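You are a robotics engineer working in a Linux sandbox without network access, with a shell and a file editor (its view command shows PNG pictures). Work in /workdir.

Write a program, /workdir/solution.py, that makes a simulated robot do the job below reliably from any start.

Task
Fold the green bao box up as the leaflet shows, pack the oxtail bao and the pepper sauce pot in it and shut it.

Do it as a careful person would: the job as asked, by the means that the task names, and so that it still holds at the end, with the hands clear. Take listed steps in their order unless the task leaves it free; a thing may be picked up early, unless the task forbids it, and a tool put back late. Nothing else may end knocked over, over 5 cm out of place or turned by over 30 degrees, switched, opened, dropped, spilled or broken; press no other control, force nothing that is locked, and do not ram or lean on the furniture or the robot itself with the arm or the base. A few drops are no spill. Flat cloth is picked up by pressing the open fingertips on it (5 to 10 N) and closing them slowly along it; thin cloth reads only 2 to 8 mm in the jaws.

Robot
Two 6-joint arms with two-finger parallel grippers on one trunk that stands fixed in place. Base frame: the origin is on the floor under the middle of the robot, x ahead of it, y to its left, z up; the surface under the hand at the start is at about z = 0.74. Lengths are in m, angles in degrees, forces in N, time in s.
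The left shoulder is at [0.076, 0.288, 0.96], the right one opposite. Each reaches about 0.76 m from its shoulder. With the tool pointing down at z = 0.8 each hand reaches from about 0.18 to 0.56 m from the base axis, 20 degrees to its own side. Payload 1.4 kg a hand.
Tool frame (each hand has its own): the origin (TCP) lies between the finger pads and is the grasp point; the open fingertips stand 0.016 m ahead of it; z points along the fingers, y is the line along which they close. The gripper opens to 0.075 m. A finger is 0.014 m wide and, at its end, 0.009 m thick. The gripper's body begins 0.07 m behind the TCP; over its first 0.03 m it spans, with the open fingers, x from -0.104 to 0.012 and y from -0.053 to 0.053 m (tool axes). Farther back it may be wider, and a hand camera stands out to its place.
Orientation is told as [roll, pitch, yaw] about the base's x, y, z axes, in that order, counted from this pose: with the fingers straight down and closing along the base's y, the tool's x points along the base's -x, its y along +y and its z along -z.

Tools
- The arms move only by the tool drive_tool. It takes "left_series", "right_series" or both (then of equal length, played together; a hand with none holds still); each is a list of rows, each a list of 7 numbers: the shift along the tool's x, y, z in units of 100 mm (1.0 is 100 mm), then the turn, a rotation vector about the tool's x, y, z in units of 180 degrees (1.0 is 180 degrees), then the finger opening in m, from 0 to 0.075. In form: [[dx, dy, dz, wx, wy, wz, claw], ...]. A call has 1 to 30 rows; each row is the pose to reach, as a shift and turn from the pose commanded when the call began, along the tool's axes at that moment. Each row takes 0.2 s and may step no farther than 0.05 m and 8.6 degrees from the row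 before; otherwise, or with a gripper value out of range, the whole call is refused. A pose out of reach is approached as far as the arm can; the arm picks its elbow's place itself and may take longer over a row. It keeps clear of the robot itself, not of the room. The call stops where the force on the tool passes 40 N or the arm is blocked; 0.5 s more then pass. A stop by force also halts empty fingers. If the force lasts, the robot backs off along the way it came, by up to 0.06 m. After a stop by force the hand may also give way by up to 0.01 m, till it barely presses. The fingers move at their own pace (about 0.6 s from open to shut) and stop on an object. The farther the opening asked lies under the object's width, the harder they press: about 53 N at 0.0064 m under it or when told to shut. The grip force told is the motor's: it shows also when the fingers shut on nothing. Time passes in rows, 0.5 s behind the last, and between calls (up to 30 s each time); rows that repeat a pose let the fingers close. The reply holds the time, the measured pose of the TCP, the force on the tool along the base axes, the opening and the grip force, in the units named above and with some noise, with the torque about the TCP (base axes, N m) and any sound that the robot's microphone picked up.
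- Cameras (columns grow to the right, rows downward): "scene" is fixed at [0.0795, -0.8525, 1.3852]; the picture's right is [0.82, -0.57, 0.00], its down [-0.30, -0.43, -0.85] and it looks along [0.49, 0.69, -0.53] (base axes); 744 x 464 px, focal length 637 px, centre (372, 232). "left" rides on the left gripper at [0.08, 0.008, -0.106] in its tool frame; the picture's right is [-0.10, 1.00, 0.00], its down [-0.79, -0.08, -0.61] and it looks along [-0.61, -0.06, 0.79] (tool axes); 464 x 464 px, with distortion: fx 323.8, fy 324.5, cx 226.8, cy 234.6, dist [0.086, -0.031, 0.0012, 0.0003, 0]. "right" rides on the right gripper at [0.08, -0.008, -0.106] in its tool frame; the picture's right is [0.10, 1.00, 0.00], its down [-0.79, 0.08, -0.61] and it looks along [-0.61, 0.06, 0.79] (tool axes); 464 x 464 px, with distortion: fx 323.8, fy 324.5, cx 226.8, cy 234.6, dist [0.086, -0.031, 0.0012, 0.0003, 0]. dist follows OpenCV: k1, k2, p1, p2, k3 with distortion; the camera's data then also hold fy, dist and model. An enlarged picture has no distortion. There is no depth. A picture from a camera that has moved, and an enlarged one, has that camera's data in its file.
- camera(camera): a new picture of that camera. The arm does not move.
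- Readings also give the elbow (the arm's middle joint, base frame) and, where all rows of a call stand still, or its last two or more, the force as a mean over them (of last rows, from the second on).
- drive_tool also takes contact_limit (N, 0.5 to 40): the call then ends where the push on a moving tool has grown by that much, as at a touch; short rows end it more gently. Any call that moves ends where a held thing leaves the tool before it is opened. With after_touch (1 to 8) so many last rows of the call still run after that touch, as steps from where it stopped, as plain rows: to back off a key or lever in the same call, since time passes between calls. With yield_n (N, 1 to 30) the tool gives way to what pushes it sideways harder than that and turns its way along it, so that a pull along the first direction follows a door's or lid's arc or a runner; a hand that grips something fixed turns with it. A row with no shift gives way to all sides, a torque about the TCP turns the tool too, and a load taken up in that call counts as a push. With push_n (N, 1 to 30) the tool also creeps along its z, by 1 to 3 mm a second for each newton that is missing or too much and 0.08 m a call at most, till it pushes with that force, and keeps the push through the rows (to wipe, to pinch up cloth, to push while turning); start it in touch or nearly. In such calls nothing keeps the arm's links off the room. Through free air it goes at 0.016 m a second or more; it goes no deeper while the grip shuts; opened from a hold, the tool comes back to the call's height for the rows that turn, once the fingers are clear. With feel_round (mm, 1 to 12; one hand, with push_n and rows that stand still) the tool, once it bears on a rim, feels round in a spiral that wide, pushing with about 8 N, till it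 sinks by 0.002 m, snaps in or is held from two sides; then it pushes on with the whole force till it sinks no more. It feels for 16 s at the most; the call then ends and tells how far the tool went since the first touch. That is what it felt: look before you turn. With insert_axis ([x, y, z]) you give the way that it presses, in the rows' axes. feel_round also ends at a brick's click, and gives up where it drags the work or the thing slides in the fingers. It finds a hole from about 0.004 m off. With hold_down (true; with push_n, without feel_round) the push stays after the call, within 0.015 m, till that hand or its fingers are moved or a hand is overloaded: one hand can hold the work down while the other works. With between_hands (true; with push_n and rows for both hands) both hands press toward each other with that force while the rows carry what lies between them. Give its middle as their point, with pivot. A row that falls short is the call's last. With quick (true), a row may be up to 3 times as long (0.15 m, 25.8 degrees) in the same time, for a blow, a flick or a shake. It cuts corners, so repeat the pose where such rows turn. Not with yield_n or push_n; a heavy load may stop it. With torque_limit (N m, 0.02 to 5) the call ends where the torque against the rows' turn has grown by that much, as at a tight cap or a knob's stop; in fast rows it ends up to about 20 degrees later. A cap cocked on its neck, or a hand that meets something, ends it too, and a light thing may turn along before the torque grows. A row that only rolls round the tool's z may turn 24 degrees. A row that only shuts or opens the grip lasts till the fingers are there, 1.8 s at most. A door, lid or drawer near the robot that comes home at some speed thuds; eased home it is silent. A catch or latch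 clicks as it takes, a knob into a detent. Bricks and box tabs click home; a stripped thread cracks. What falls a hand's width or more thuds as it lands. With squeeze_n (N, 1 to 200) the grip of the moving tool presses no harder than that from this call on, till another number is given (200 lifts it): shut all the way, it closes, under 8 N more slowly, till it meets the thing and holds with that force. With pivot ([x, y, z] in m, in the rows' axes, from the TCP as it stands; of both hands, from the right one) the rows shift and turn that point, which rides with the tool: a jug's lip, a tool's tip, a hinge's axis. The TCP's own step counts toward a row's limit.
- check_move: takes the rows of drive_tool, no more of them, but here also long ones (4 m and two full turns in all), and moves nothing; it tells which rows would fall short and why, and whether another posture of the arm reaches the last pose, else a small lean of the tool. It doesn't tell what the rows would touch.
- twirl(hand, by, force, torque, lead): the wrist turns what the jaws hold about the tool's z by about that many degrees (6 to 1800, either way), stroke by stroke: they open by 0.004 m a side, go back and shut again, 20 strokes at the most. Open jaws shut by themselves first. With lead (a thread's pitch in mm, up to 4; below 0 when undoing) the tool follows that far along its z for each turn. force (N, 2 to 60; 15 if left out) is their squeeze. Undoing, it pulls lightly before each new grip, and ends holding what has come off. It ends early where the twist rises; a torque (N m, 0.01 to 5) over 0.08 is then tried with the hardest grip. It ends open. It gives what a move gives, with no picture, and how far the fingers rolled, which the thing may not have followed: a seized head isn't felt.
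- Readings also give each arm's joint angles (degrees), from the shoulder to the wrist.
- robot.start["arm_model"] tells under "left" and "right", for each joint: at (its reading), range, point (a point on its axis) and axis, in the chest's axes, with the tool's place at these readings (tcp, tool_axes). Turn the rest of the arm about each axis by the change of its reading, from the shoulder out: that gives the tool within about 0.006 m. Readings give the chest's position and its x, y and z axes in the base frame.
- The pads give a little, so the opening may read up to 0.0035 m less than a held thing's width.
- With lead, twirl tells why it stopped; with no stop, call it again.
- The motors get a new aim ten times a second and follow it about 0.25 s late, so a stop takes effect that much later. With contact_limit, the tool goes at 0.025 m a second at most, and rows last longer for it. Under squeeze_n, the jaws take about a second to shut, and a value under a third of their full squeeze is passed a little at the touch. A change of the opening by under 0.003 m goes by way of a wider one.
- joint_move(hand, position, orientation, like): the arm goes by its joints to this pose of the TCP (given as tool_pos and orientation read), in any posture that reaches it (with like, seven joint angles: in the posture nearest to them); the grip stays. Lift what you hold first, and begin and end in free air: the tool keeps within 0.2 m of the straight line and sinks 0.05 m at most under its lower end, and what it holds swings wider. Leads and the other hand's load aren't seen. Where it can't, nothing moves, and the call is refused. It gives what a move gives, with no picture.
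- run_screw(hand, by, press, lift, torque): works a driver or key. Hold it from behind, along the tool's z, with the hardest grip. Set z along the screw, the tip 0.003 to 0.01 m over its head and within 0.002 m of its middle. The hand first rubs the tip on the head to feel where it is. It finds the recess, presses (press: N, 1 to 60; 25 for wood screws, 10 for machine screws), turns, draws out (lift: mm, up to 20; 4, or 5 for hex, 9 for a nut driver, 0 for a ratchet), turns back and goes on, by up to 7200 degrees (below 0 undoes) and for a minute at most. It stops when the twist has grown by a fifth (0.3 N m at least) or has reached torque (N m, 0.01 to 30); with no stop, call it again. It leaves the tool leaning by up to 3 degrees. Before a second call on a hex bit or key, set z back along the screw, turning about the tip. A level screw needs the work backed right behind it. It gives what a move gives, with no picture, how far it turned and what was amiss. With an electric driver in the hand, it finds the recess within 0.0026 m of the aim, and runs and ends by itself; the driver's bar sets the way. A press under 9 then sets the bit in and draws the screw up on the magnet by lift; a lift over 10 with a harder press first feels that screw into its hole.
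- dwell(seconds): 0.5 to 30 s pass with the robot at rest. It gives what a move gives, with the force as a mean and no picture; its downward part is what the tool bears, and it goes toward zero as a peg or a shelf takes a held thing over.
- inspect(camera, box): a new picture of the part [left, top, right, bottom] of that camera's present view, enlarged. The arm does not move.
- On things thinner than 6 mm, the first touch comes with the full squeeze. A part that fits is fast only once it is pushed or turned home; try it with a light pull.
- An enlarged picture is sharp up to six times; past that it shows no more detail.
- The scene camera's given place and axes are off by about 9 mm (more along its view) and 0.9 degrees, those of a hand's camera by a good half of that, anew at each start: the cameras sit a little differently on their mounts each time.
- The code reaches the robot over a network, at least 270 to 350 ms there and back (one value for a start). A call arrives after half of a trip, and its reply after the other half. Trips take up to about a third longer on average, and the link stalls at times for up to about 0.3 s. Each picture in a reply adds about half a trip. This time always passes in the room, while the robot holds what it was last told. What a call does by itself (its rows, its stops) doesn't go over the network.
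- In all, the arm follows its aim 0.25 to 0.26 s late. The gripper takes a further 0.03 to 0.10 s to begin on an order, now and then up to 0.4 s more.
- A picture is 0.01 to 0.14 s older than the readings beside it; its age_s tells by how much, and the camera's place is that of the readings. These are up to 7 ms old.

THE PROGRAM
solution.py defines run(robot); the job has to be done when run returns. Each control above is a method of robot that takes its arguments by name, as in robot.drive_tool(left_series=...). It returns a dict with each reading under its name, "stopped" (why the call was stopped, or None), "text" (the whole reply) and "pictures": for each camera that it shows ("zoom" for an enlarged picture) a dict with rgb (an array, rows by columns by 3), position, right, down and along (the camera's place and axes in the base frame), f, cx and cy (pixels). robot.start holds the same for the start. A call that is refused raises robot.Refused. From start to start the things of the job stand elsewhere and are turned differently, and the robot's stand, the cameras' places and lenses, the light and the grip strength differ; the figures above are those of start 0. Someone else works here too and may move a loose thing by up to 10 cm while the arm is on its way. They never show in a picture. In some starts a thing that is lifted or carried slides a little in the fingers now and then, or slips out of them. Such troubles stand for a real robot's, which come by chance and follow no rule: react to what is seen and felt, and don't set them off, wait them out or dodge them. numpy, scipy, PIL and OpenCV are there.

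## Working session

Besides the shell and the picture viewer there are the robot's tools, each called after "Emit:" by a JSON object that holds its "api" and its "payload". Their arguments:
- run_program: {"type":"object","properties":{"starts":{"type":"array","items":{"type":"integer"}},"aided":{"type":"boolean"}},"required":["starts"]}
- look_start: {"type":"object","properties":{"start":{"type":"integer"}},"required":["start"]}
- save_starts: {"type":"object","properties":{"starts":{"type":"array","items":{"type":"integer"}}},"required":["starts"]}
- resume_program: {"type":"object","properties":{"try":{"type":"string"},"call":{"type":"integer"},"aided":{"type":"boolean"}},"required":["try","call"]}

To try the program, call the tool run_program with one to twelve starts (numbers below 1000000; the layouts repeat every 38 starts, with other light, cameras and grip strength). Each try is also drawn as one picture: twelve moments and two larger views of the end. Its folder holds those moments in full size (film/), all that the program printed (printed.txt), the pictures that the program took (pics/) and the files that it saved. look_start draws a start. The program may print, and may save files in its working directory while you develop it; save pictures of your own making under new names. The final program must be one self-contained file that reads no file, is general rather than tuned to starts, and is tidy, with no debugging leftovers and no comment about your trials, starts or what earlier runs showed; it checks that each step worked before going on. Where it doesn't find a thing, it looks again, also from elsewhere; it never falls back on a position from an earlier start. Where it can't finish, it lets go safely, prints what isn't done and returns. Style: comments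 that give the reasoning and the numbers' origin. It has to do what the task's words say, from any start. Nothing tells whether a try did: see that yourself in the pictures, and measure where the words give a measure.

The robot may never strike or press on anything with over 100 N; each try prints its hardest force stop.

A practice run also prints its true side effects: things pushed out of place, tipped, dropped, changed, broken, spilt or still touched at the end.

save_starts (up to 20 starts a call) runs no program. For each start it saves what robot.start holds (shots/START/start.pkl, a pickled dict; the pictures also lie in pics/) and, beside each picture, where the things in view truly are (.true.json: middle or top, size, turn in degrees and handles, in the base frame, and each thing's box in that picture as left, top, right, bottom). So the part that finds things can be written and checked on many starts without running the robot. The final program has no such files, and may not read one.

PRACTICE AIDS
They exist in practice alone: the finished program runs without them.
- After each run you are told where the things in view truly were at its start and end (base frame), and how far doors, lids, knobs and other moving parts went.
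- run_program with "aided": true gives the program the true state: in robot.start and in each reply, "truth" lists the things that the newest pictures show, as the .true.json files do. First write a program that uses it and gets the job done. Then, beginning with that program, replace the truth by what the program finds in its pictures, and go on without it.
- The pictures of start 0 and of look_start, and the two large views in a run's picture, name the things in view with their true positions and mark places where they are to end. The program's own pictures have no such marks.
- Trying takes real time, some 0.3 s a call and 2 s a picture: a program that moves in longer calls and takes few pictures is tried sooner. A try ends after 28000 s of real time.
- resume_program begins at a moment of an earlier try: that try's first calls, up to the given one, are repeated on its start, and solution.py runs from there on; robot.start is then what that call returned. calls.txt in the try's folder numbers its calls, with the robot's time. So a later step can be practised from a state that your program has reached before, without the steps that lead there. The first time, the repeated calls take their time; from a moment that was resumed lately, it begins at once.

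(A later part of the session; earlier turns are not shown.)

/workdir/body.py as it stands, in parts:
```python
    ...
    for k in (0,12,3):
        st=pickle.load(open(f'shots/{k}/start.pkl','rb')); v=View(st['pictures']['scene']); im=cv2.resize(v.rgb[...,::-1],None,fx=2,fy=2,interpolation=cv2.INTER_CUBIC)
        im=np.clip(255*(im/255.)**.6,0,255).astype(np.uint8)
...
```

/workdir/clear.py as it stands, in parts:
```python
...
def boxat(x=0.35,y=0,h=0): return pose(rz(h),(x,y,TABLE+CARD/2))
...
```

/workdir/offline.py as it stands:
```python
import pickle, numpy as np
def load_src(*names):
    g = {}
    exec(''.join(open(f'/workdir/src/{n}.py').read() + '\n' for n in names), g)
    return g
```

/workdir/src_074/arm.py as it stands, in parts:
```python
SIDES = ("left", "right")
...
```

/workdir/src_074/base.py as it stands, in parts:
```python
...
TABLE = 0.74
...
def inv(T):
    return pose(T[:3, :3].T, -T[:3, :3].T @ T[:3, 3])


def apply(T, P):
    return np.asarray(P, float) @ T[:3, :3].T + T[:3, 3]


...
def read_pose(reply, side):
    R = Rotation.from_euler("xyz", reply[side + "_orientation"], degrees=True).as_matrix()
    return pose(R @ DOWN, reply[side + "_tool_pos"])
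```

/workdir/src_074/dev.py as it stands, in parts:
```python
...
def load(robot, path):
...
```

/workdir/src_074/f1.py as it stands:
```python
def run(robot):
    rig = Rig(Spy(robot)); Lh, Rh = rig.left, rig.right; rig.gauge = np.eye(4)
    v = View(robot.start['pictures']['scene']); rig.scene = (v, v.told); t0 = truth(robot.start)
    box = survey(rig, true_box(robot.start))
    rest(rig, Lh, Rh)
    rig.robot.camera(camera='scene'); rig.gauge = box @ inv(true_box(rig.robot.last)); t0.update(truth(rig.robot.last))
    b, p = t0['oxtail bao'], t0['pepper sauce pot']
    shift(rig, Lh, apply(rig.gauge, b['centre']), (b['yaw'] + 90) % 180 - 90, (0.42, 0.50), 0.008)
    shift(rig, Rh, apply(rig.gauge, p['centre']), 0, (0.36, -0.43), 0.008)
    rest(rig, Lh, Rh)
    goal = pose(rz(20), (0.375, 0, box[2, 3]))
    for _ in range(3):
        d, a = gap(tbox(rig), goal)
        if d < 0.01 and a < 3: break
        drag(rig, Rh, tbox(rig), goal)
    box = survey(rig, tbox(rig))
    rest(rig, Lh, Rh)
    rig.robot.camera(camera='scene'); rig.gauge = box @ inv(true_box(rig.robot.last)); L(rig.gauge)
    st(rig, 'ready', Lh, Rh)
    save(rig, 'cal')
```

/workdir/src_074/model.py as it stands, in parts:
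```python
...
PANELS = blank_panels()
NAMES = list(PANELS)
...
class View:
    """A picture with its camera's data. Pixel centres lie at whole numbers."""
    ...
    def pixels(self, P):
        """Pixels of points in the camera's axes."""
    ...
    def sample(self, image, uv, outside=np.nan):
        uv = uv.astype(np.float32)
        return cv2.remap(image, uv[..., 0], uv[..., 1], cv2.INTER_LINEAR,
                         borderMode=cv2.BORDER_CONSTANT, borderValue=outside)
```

View /workdir/v/a.png

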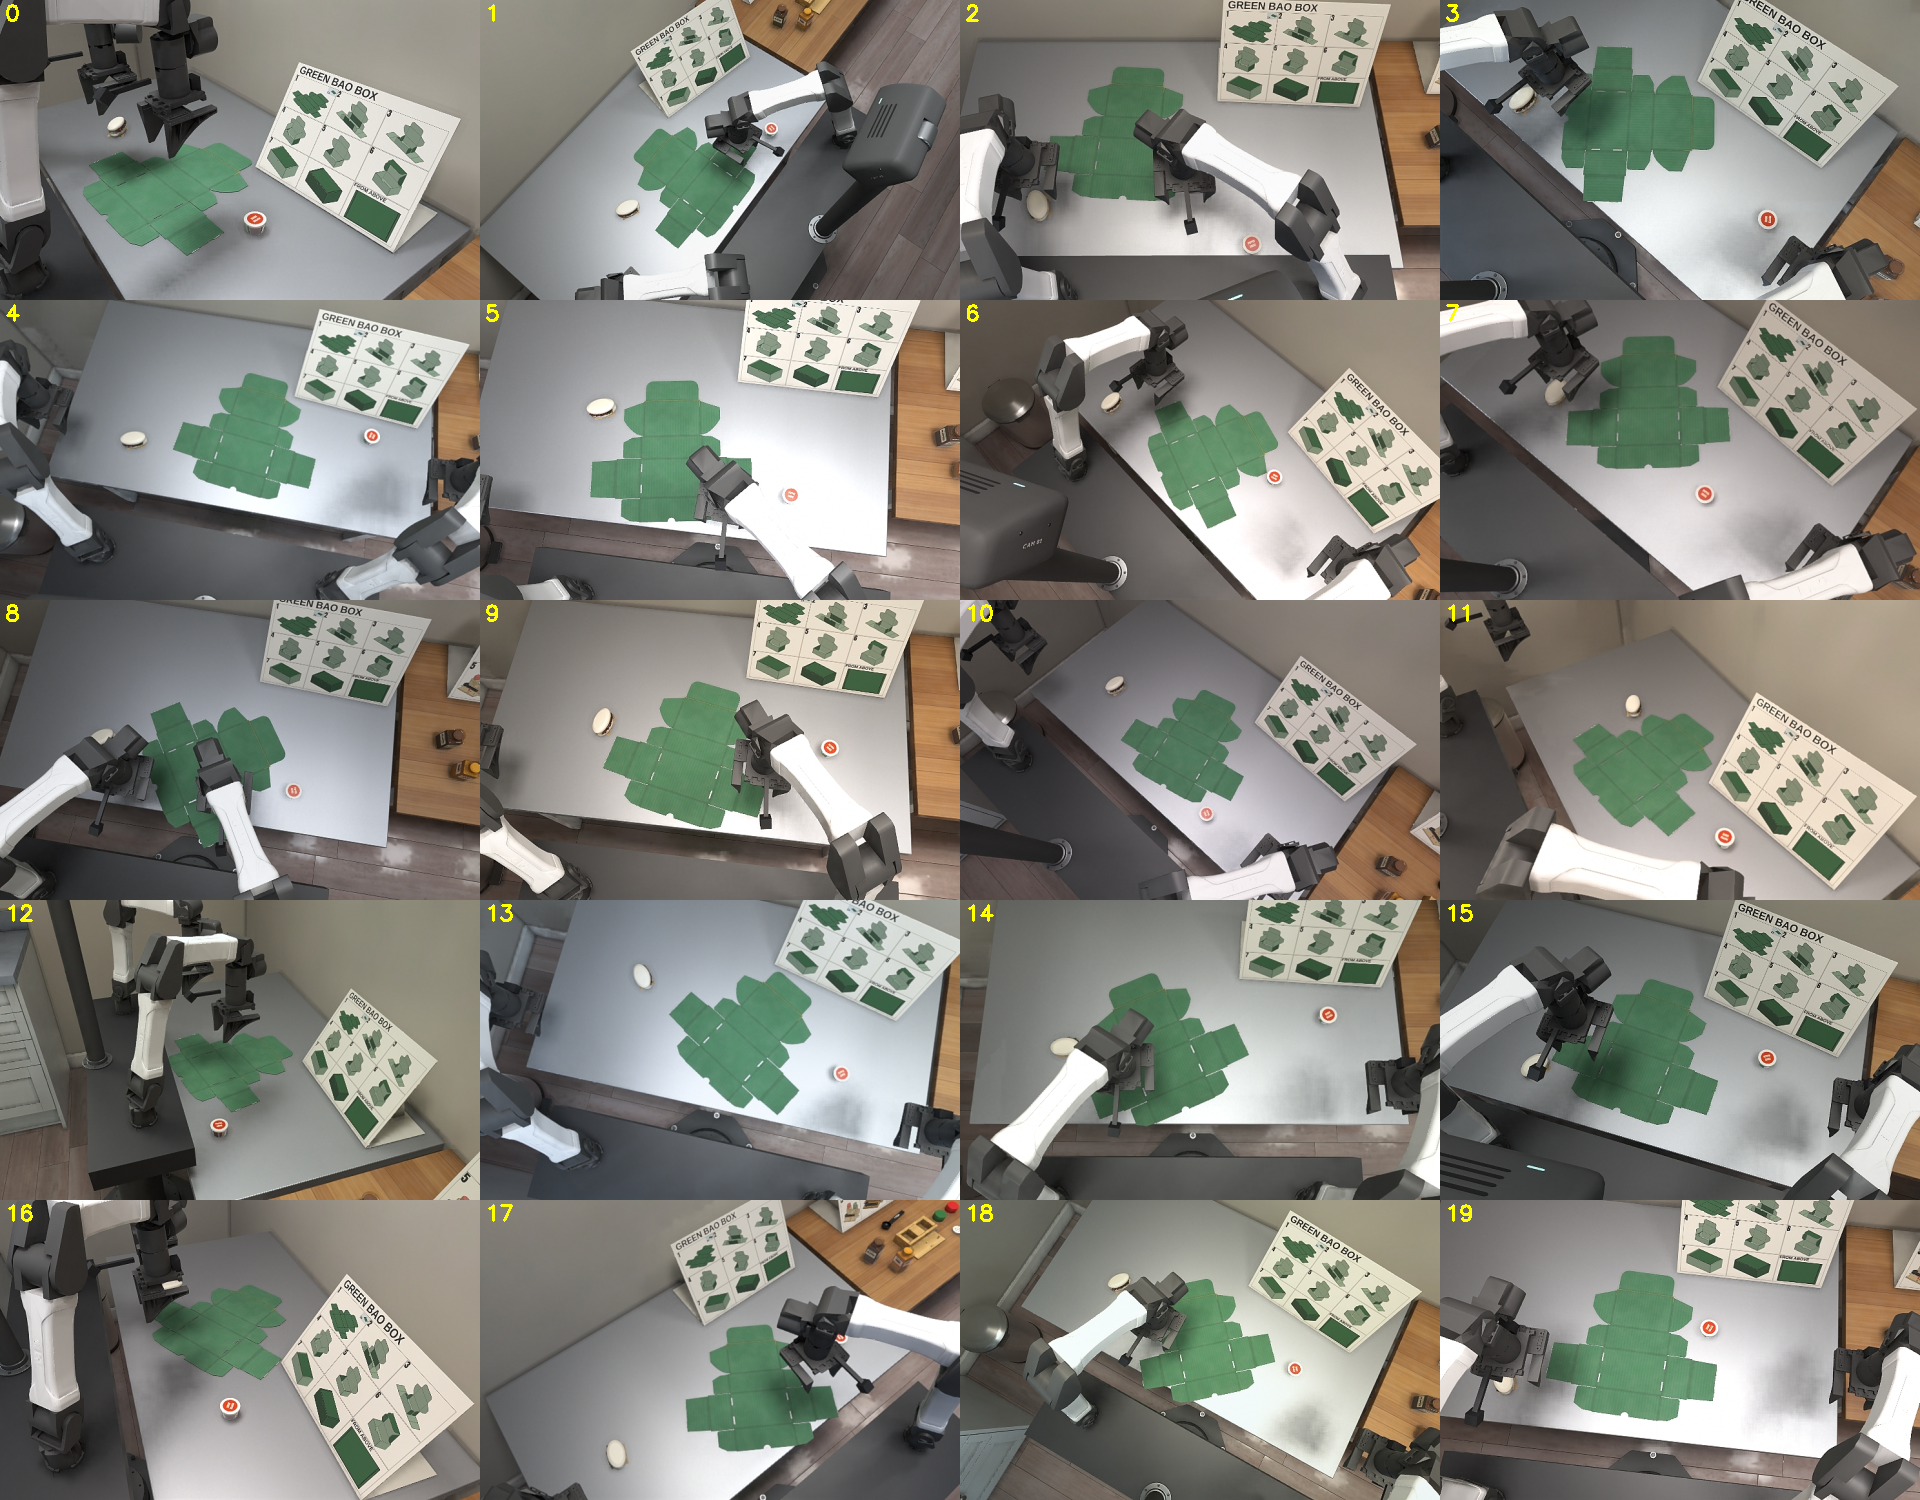

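```bash
cd /workdir && cat > /tmp/r.py <<'E'
import sys; sys.path.insert(0,'/workdir')
from body import *
import json
ims=[]
xs=np.arange(0.85,0.05,-0.0033); ys=np.arange(0.8,-0.75,-0.0033)
X,Y=np.meshgrid(xs,ys,indexing='ij'); P=np.stack([X,Y,np.full_like(X,TABLE)],-1)
px=lambda p:(int((0.8-p[1])/0.0033),int((0.85-p[0])/0.0033))
for k in range(20):
    s=pickle.load(open(f'/workdir/shots/{k}/start.pkl','rb')); v=View(s['pictures']['scene'])
    im=v.sample(v.rgb,v.pixels(apply(inv(v.told),P)),0)[...,::-1].copy()
    for x in (0.2,0.3,0.6): cv2.line(im,px((x,0.8)),px((x,-0.75)),(255,255,0),1)
    for y in (-0.4,0,0.5): cv2.line(im,px((0.85,y)),px((0.05,y)),(255,255,0),1)
    B=boxat(0.375,0,20)
    for n in NAMES: cv2.polylines(im,[np.array([px(p) for p in apply(B,np.c_[PANELS[n][3],np.zeros(len(PANELS[n][3]))])])],True,(0,0,255),1)
    cv2.putText(im,str(k),(5,20),0,0.7,(0,255,255),2); ims.append(im)
    print(k,[np.round(s[a+'_tool_pos'],2).tolist()+np.round(s[a+'_orientation']).tolist() for a in SIDES])
cv2.imwrite('/workdir/v/a.png',np.vstack([np.hstack(ims[i:i+4]) for i in range(0,20,4)]))
E
python3 /tmp/r.py; ls shots/0 shots/0/pics; ls runs | tail -12
```

```text
shots/0:
pics
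start.pkl

shots/0/pics:
000_left.json
000_left.png
000_left.true.json
000_right.json
000_right.png
000_right.true.json
000_scene.json
000_scene.png
000_scene.true.json
068_start0
068_start1
068_start2
068_start3
068_start4
068_start5
069_start0
070_start0
071_start0
072_start0
073_start0
074_start0Traceback (most recent call last):
  File "/tmp/r.py", line 13, in <module>
    B=boxat(0.375,0,20)
      ^^^^^
NameError: name 'boxat' is not defined. Did you mean: 'boxv'?
```

View /workdir/v/a.png

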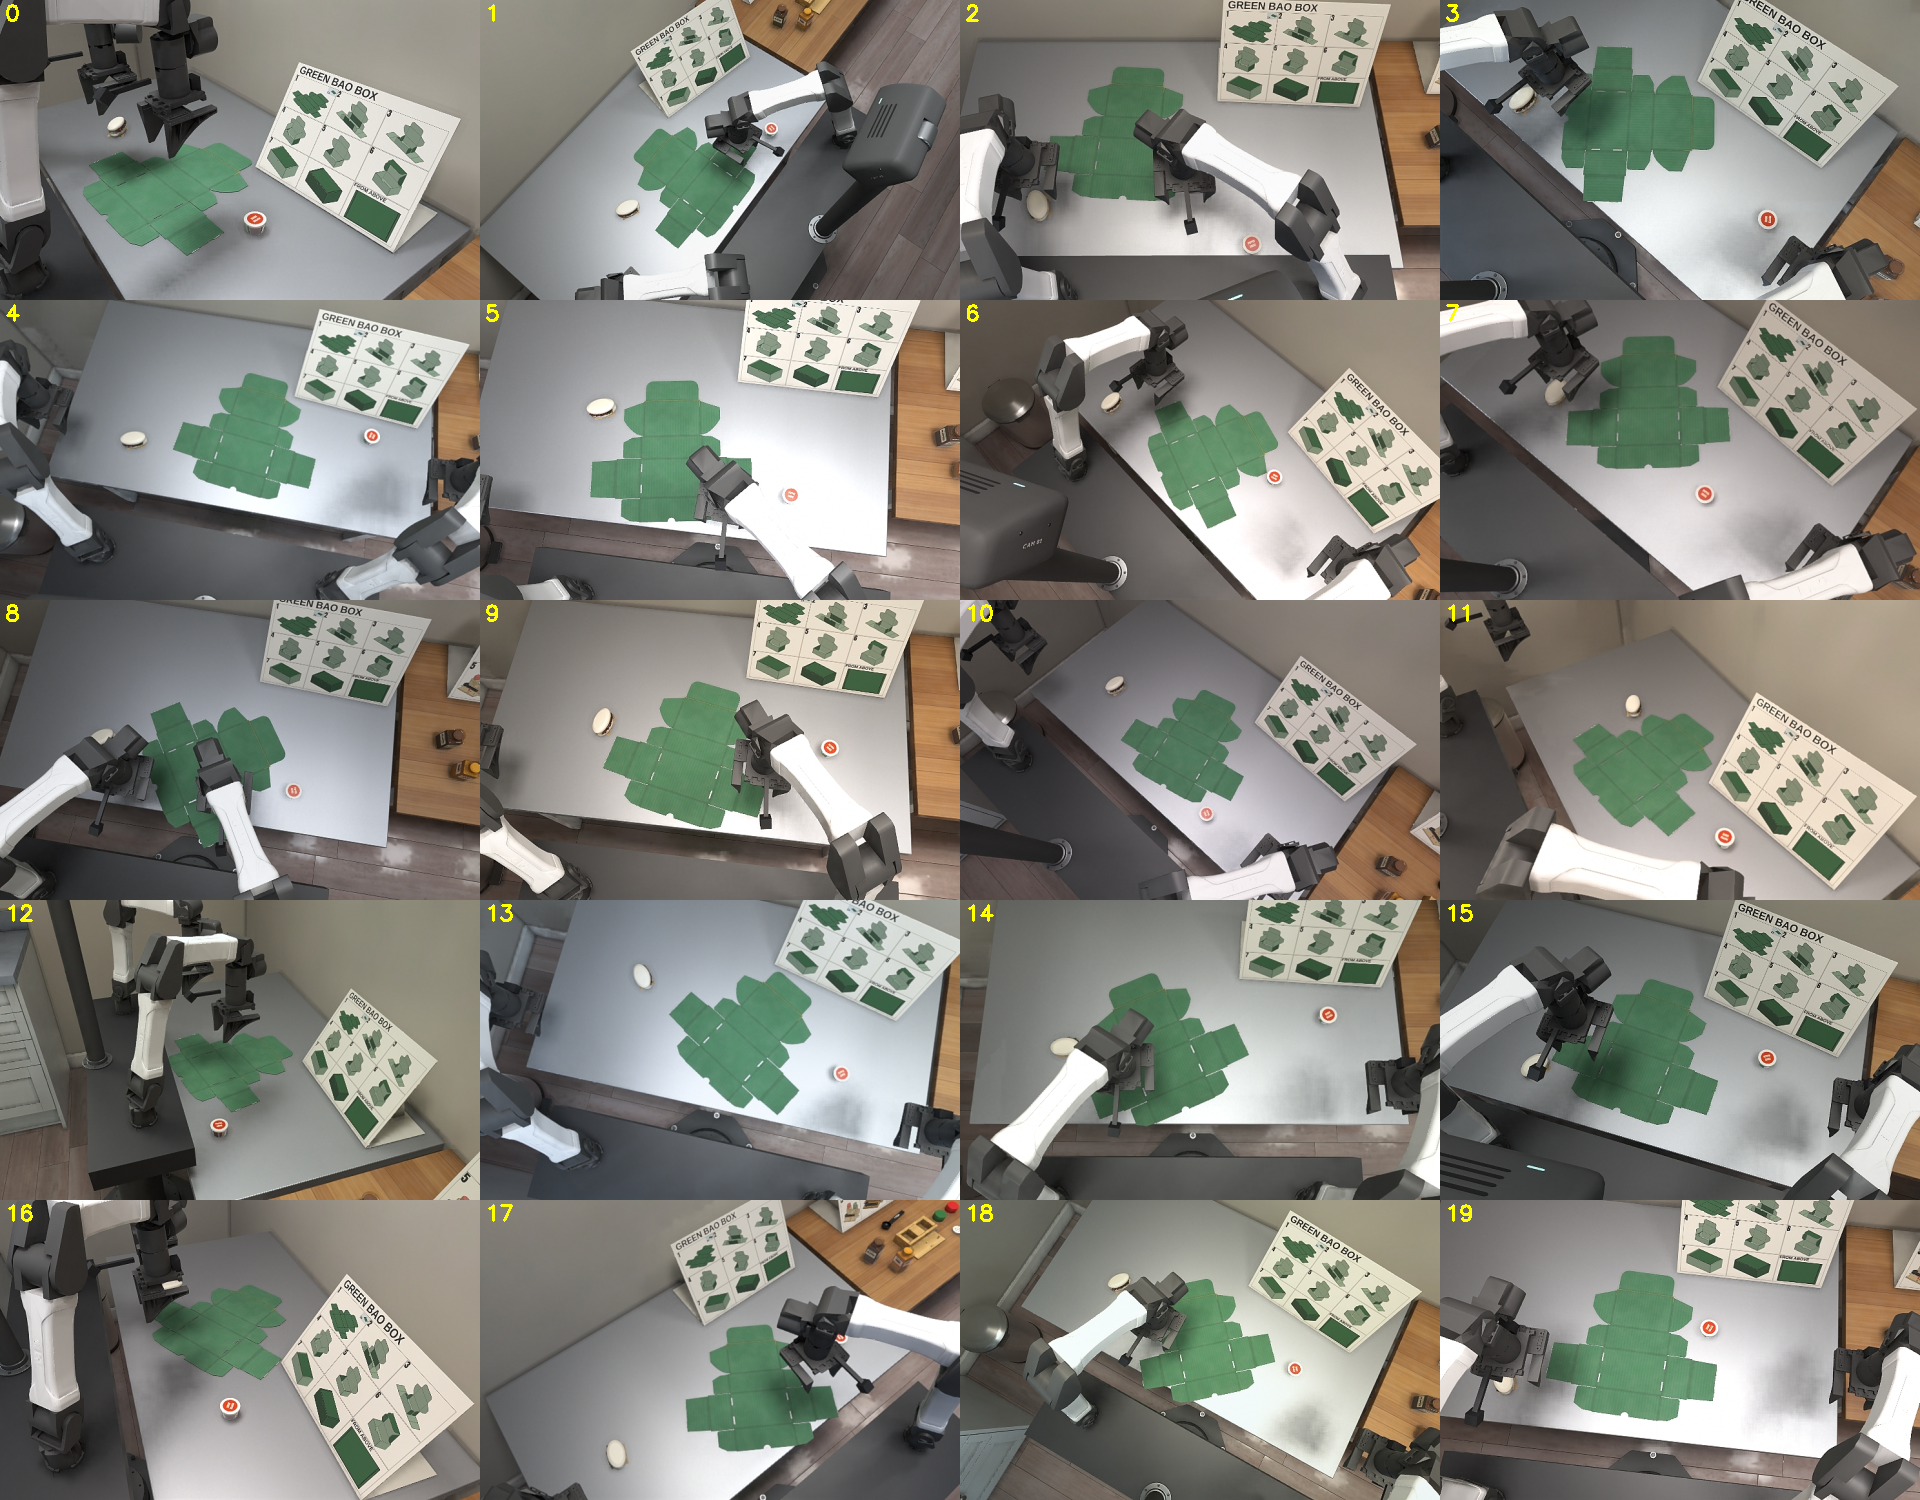

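```bash
cd /workdir && sed -i 's/from body import/from clear import/' /tmp/r.py && python3 /tmp/r.py; ls runs/068_start1 runs/068_start1/pics | head -30
```

```text
0 [[0.33, 0.07, 0.95, 0.0, -0.0, -0.0], [0.34, -0.24, 0.99, 0.0, 0.0, 0.0]]
1 [[0.23, 0.5, 0.98, 1.0, 0.0, 0.0], [0.27, -0.04, 0.95, -0.0, 0.0, 0.0]]
2 [[0.28, 0.36, 0.95, 0.0, 0.0, -0.0], [0.27, 0.03, 0.95, 0.0, 0.0, 0.0]]
3 [[0.35, 0.18, 0.95, 0.0, 1.0, 0.0], [0.36, -0.49, 0.95, -1.0, -0.0, -0.0]]
4 [[0.34, 0.51, 0.95, 1.0, -0.0, 0.0], [0.32, -0.54, 0.95, -1.0, -0.0, -0.0]]
5 [[0.21, 0.52, 1.02, 1.0, -0.0, 0.0], [0.27, -0.01, 0.95, 0.0, 0.0, 0.0]]
6 [[0.36, 0.3, 0.95, 0.0, -0.0, -0.0], [0.31, -0.39, 0.99, -1.0, 0.0, -0.0]]
7 [[0.35, 0.19, 0.95, -0.0, 0.0, 0.0], [0.35, -0.5, 0.95, -1.0, -0.0, -0.0]]
8 [[0.31, 0.11, 0.95, -0.0, 0.0, -0.0], [0.31, -0.13, 0.95, 0.0, -0.0, -0.0]]
9 [[0.28, 0.57, 0.95, 1.0, 0.0, 0.0], [0.32, -0.09, 0.95, -1.0, 0.0, 0.0]]
10 [[0.26, 0.46, 1.01, 1.0, -0.0, 0.0], [0.26, -0.46, 0.97, -0.0, -0.0, -0.0]]
11 [[0.28, 0.45, 0.95, 1.0, -0.0, 0.0], [0.31, -0.55, 0.95, -1.0, 0.0, -0.0]]
12 [[0.25, 0.11, 1.02, -1.0, 0.0, -0.0], [0.3, -0.14, 0.99, 0.0, 0.0, -0.0]]
13 [[0.34, 0.52, 0.95, 1.0, -0.0, 0.0], [0.26, -0.47, 0.98, -1.0, 0.0, -0.0]]
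14 [[0.31, 0.11, 0.95, -0.0, 0.0, -0.0], [0.27, -0.46, 0.98, -1.0, 0.0, 0.0]]
15 [[0.29, 0.16, 1.02, 0.0, 0.0, 0.0], [0.29, -0.42, 0.97, -1.0, -0.0, -0.0]]
16 [[0.3, 0.16, 0.99, 0.0, -0.0, -0.0], [0.27, -0.04, 0.98, -0.0, 0.0, 0.0]]
17 [[0.35, 0.49, 0.95, 1.0, -0.0, 0.0], [0.3, -0.14, 1.01, 0.0, 0.0, 0.0]]
18 [[0.33, 0.21, 0.95, -0.0, 0.0, 0.0], [0.29, -0.42, 0.99, -1.0, 0.0, -0.0]]
19 [[0.32, 0.23, 1.02, -0.0, 0.0, 0.0], [0.36, -0.48, 0.95, -1.0, -0.0, 0.0]]
runs/068_start1:
calls.txt
film
film.png
log.txt
pics
printed.txt
solution.py

runs/068_start1/pics:
000_left.json
000_left.png
000_right.json
000_right.png
000_scene.json
000_scene.png
005_scene.json
005_scene.png
006_left.json
006_left.png
```

View /workdir/v/a.png

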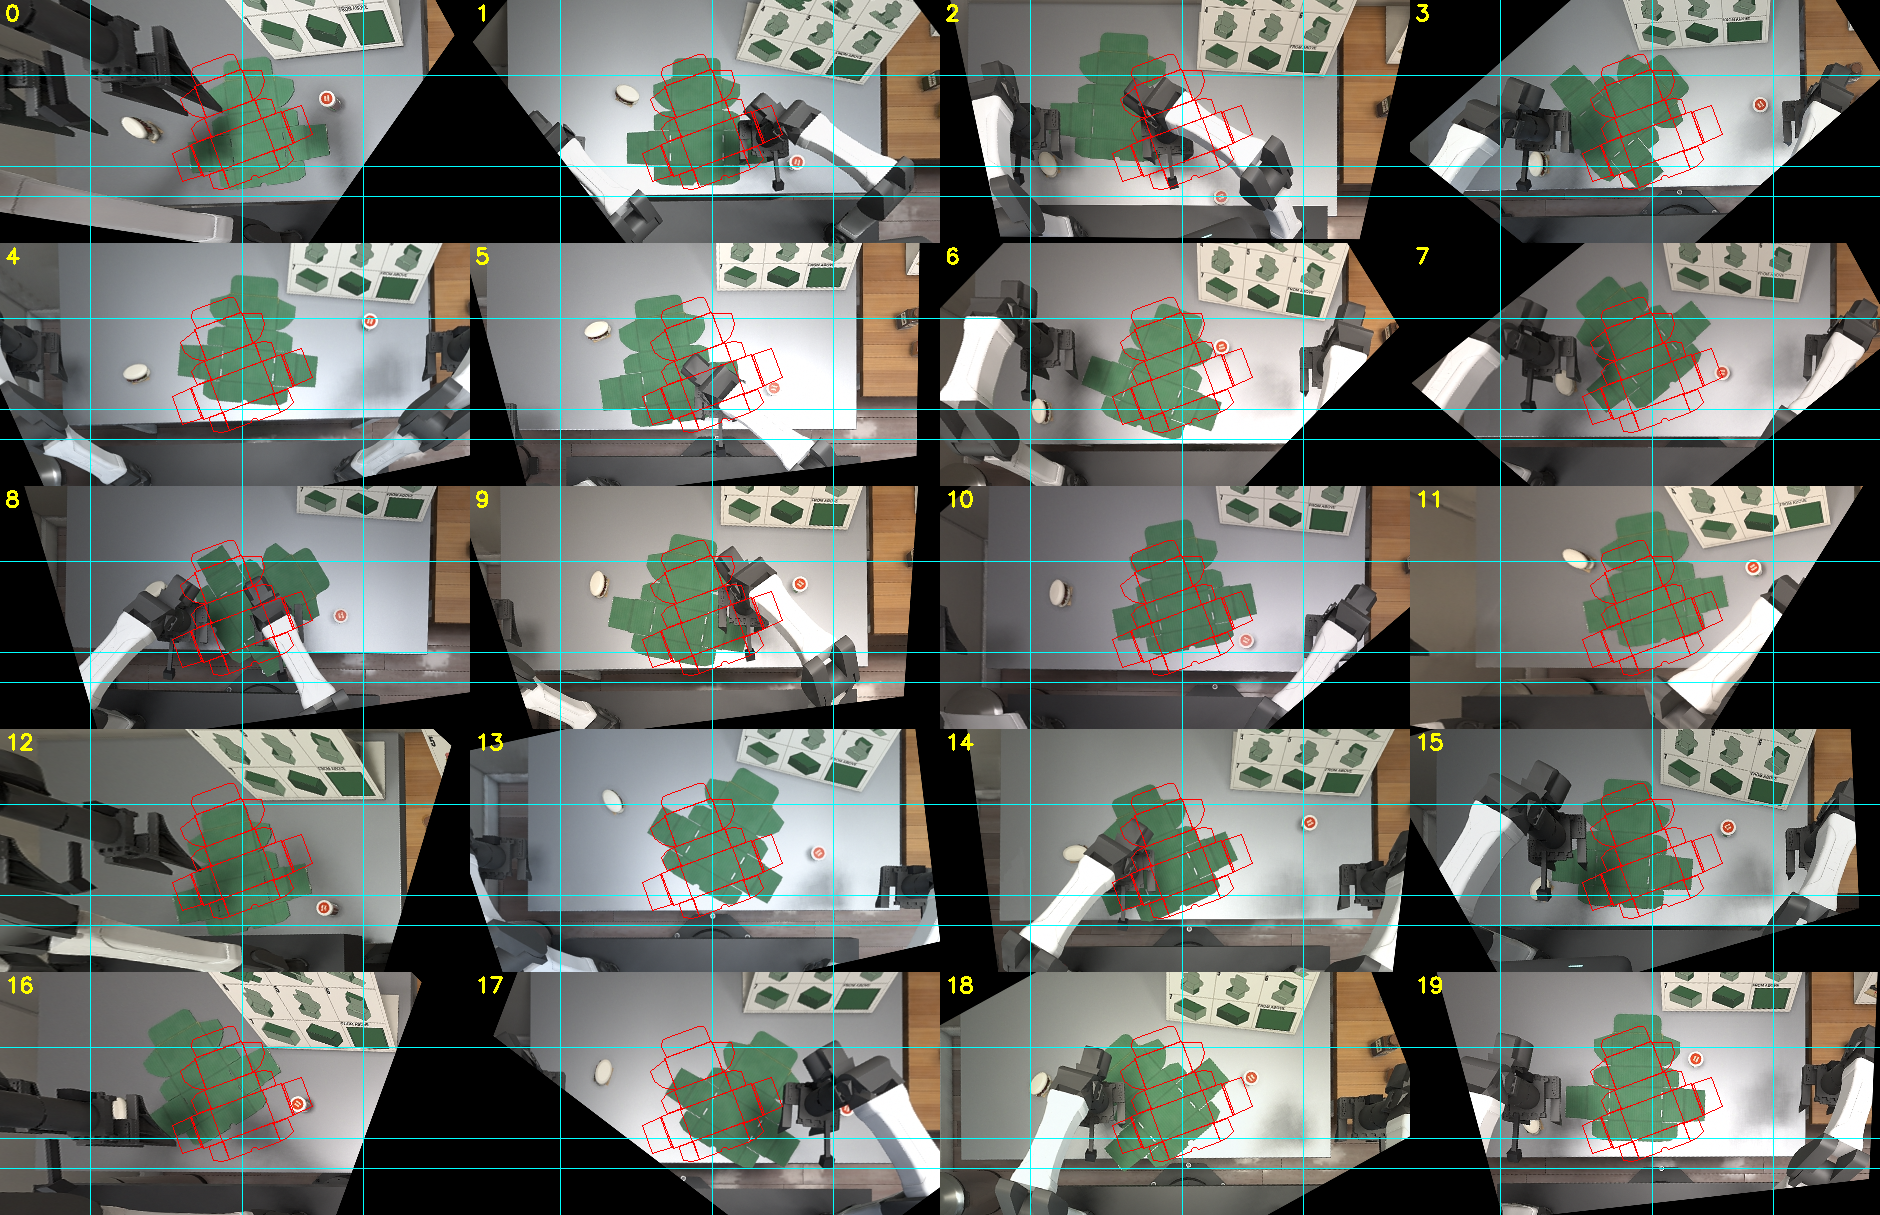

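```bash
cd /workdir; cat > /tmp/r.py <<'E'
import sys; sys.path.insert(0,'/workdir')
from clear import *
import json,glob
out={'oxtail bao':[], 'pepper sauce pot':[]}
for k in list(range(20))+[38,39,40,41]:
    s=pickle.load(open(f'/workdir/shots/{k}/start.pkl','rb'))
    for cam in ('left','right','scene'):
        t=json.load(open(f'/workdir/shots/{k}/pics/000_{cam}.true.json'))
        t=t if isinstance(t,list) else t.get('things',t)
        for th in t:
            if th['name'] in out:
                if k==0 and cam=='scene': print(th)
                b=th['box']; c=np.array([(b[0]+b[2])/2,(b[1]+b[3])/2]); h=max(b[2]-b[0],b[3]-b[1])*0.9
                M=np.array([[70/h,0,70-c[0]*70/h],[0,70/h,70-c[1]*70/h]]); im=cv2.warpAffine(s['pictures'][cam]['rgb'],M,(140,140),flags=cv2.INTER_CUBIC)[...,::-1].copy()
                cv2.putText(im,'%d%s'%(k,cam[0]),(3,14),0,0.5,(0,255,255),1); out[th['name']].append(im)
ims=out['oxtail bao']+out['pepper sauce pot']; ims+= [np.zeros_like(ims[0])]*(-len(ims)%13)
cv2.imwrite('/workdir/v/a.png',np.vstack([np.hstack(ims[i:i+13]) for i in range(0,len(ims),13)]))
E
python3 /tmp/r.py
```

```text
Traceback (most recent call last):
  File "/tmp/r.py", line 13, in <module>
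    b=th['box']; c=np.array([(b[0]+b[2])/2,(b[1]+b[3])/2]); h=max(b[2]-b[0],b[3]-b[1])*0.9
      ~~^^^^^^^
KeyError: 'box'
```

View /workdir/v/a.png

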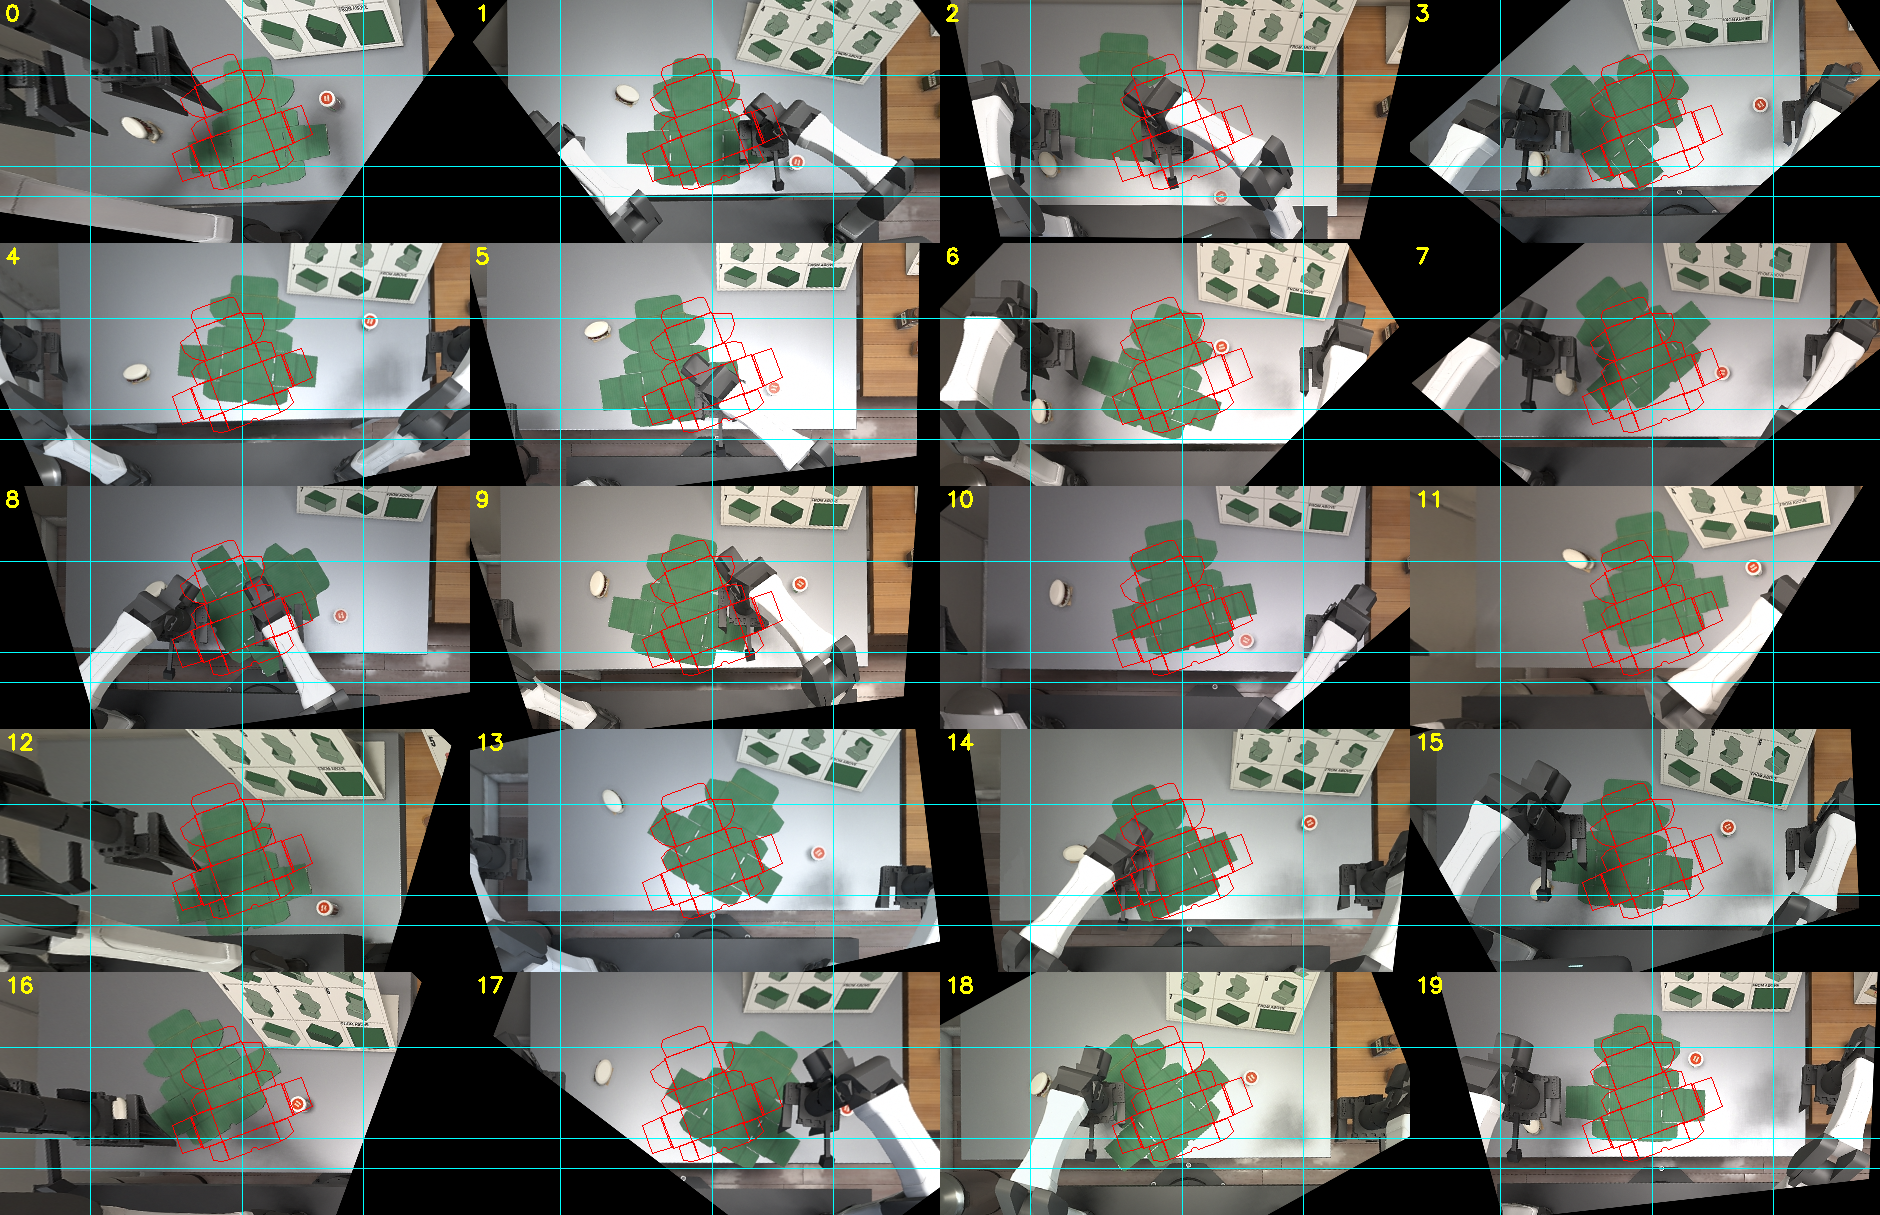

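```bash
cd /workdir && rm -f v/a.png; python3 - <<'E'
import json
t=json.load(open('/workdir/shots/0/pics/000_scene.true.json'))
t=t if isinstance(t,list) else t.get('things',t)
for th in t:
    if 'bao box' not in th['name']: print(th)
E
sed -i "s/b=th\['box'\]/b=[v for kk,v in th.items() if 'box' in kk or 'pixel' in kk or 'picture' in kk][0]/" /tmp/r.py; python3 /tmp/r.py; ls -la v/a.png
```

```text
{'name': 'oxtail bao', 'centre': [0.436, 0.278, 0.761], 'size': [0.081, 0.053, 0.042], 'yaw': 51.0, 'tilt': 0, 'foot_top_z': [0.74, 0.782], 'box': [166, 181, 199, 212]}
{'name': 'pepper sauce pot', 'centre': [0.504, -0.331, 0.756], 'size': [0.05, 0.05, 0.033], 'yaw': -177.0, 'tilt': 0, 'foot_top_z': [0.74, 0.773], 'box': [378, 327, 413, 364]}Traceback (most recent call last):
  File "/tmp/r.py", line 13, in <module>
    b=[v for kk,v in th.items() if 'box' in kk or 'pixel' in kk or 'picture' in kk][0]; c=np.array([(b[0]+b[2])/2,(b[1]+b[3])/2]); h=max(b[2]-b[0],b[3]-b[1])*0.9
      ~~~~~~~~~~~~~~~~~~~~~~~~~~~~~~~~~~~~~~~~~~~~~~~~~~~~~~~~~~~~~~~~~~~~~~~~~~~~~^^^
IndexError: list index out of range
ls: cannot access 'v/a.png': No such file or directory
```

```bash
cd /workdir && sed -i "s/if th\['name'\] in out:/if th['name'] in out and 'box' in th:/" /tmp/r.py; python3 /tmp/r.py >/dev/null; ls -la v/a.png
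```

```text
-rw-r--r-- 1 agent agent 2097383 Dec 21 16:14 v/a.png
```

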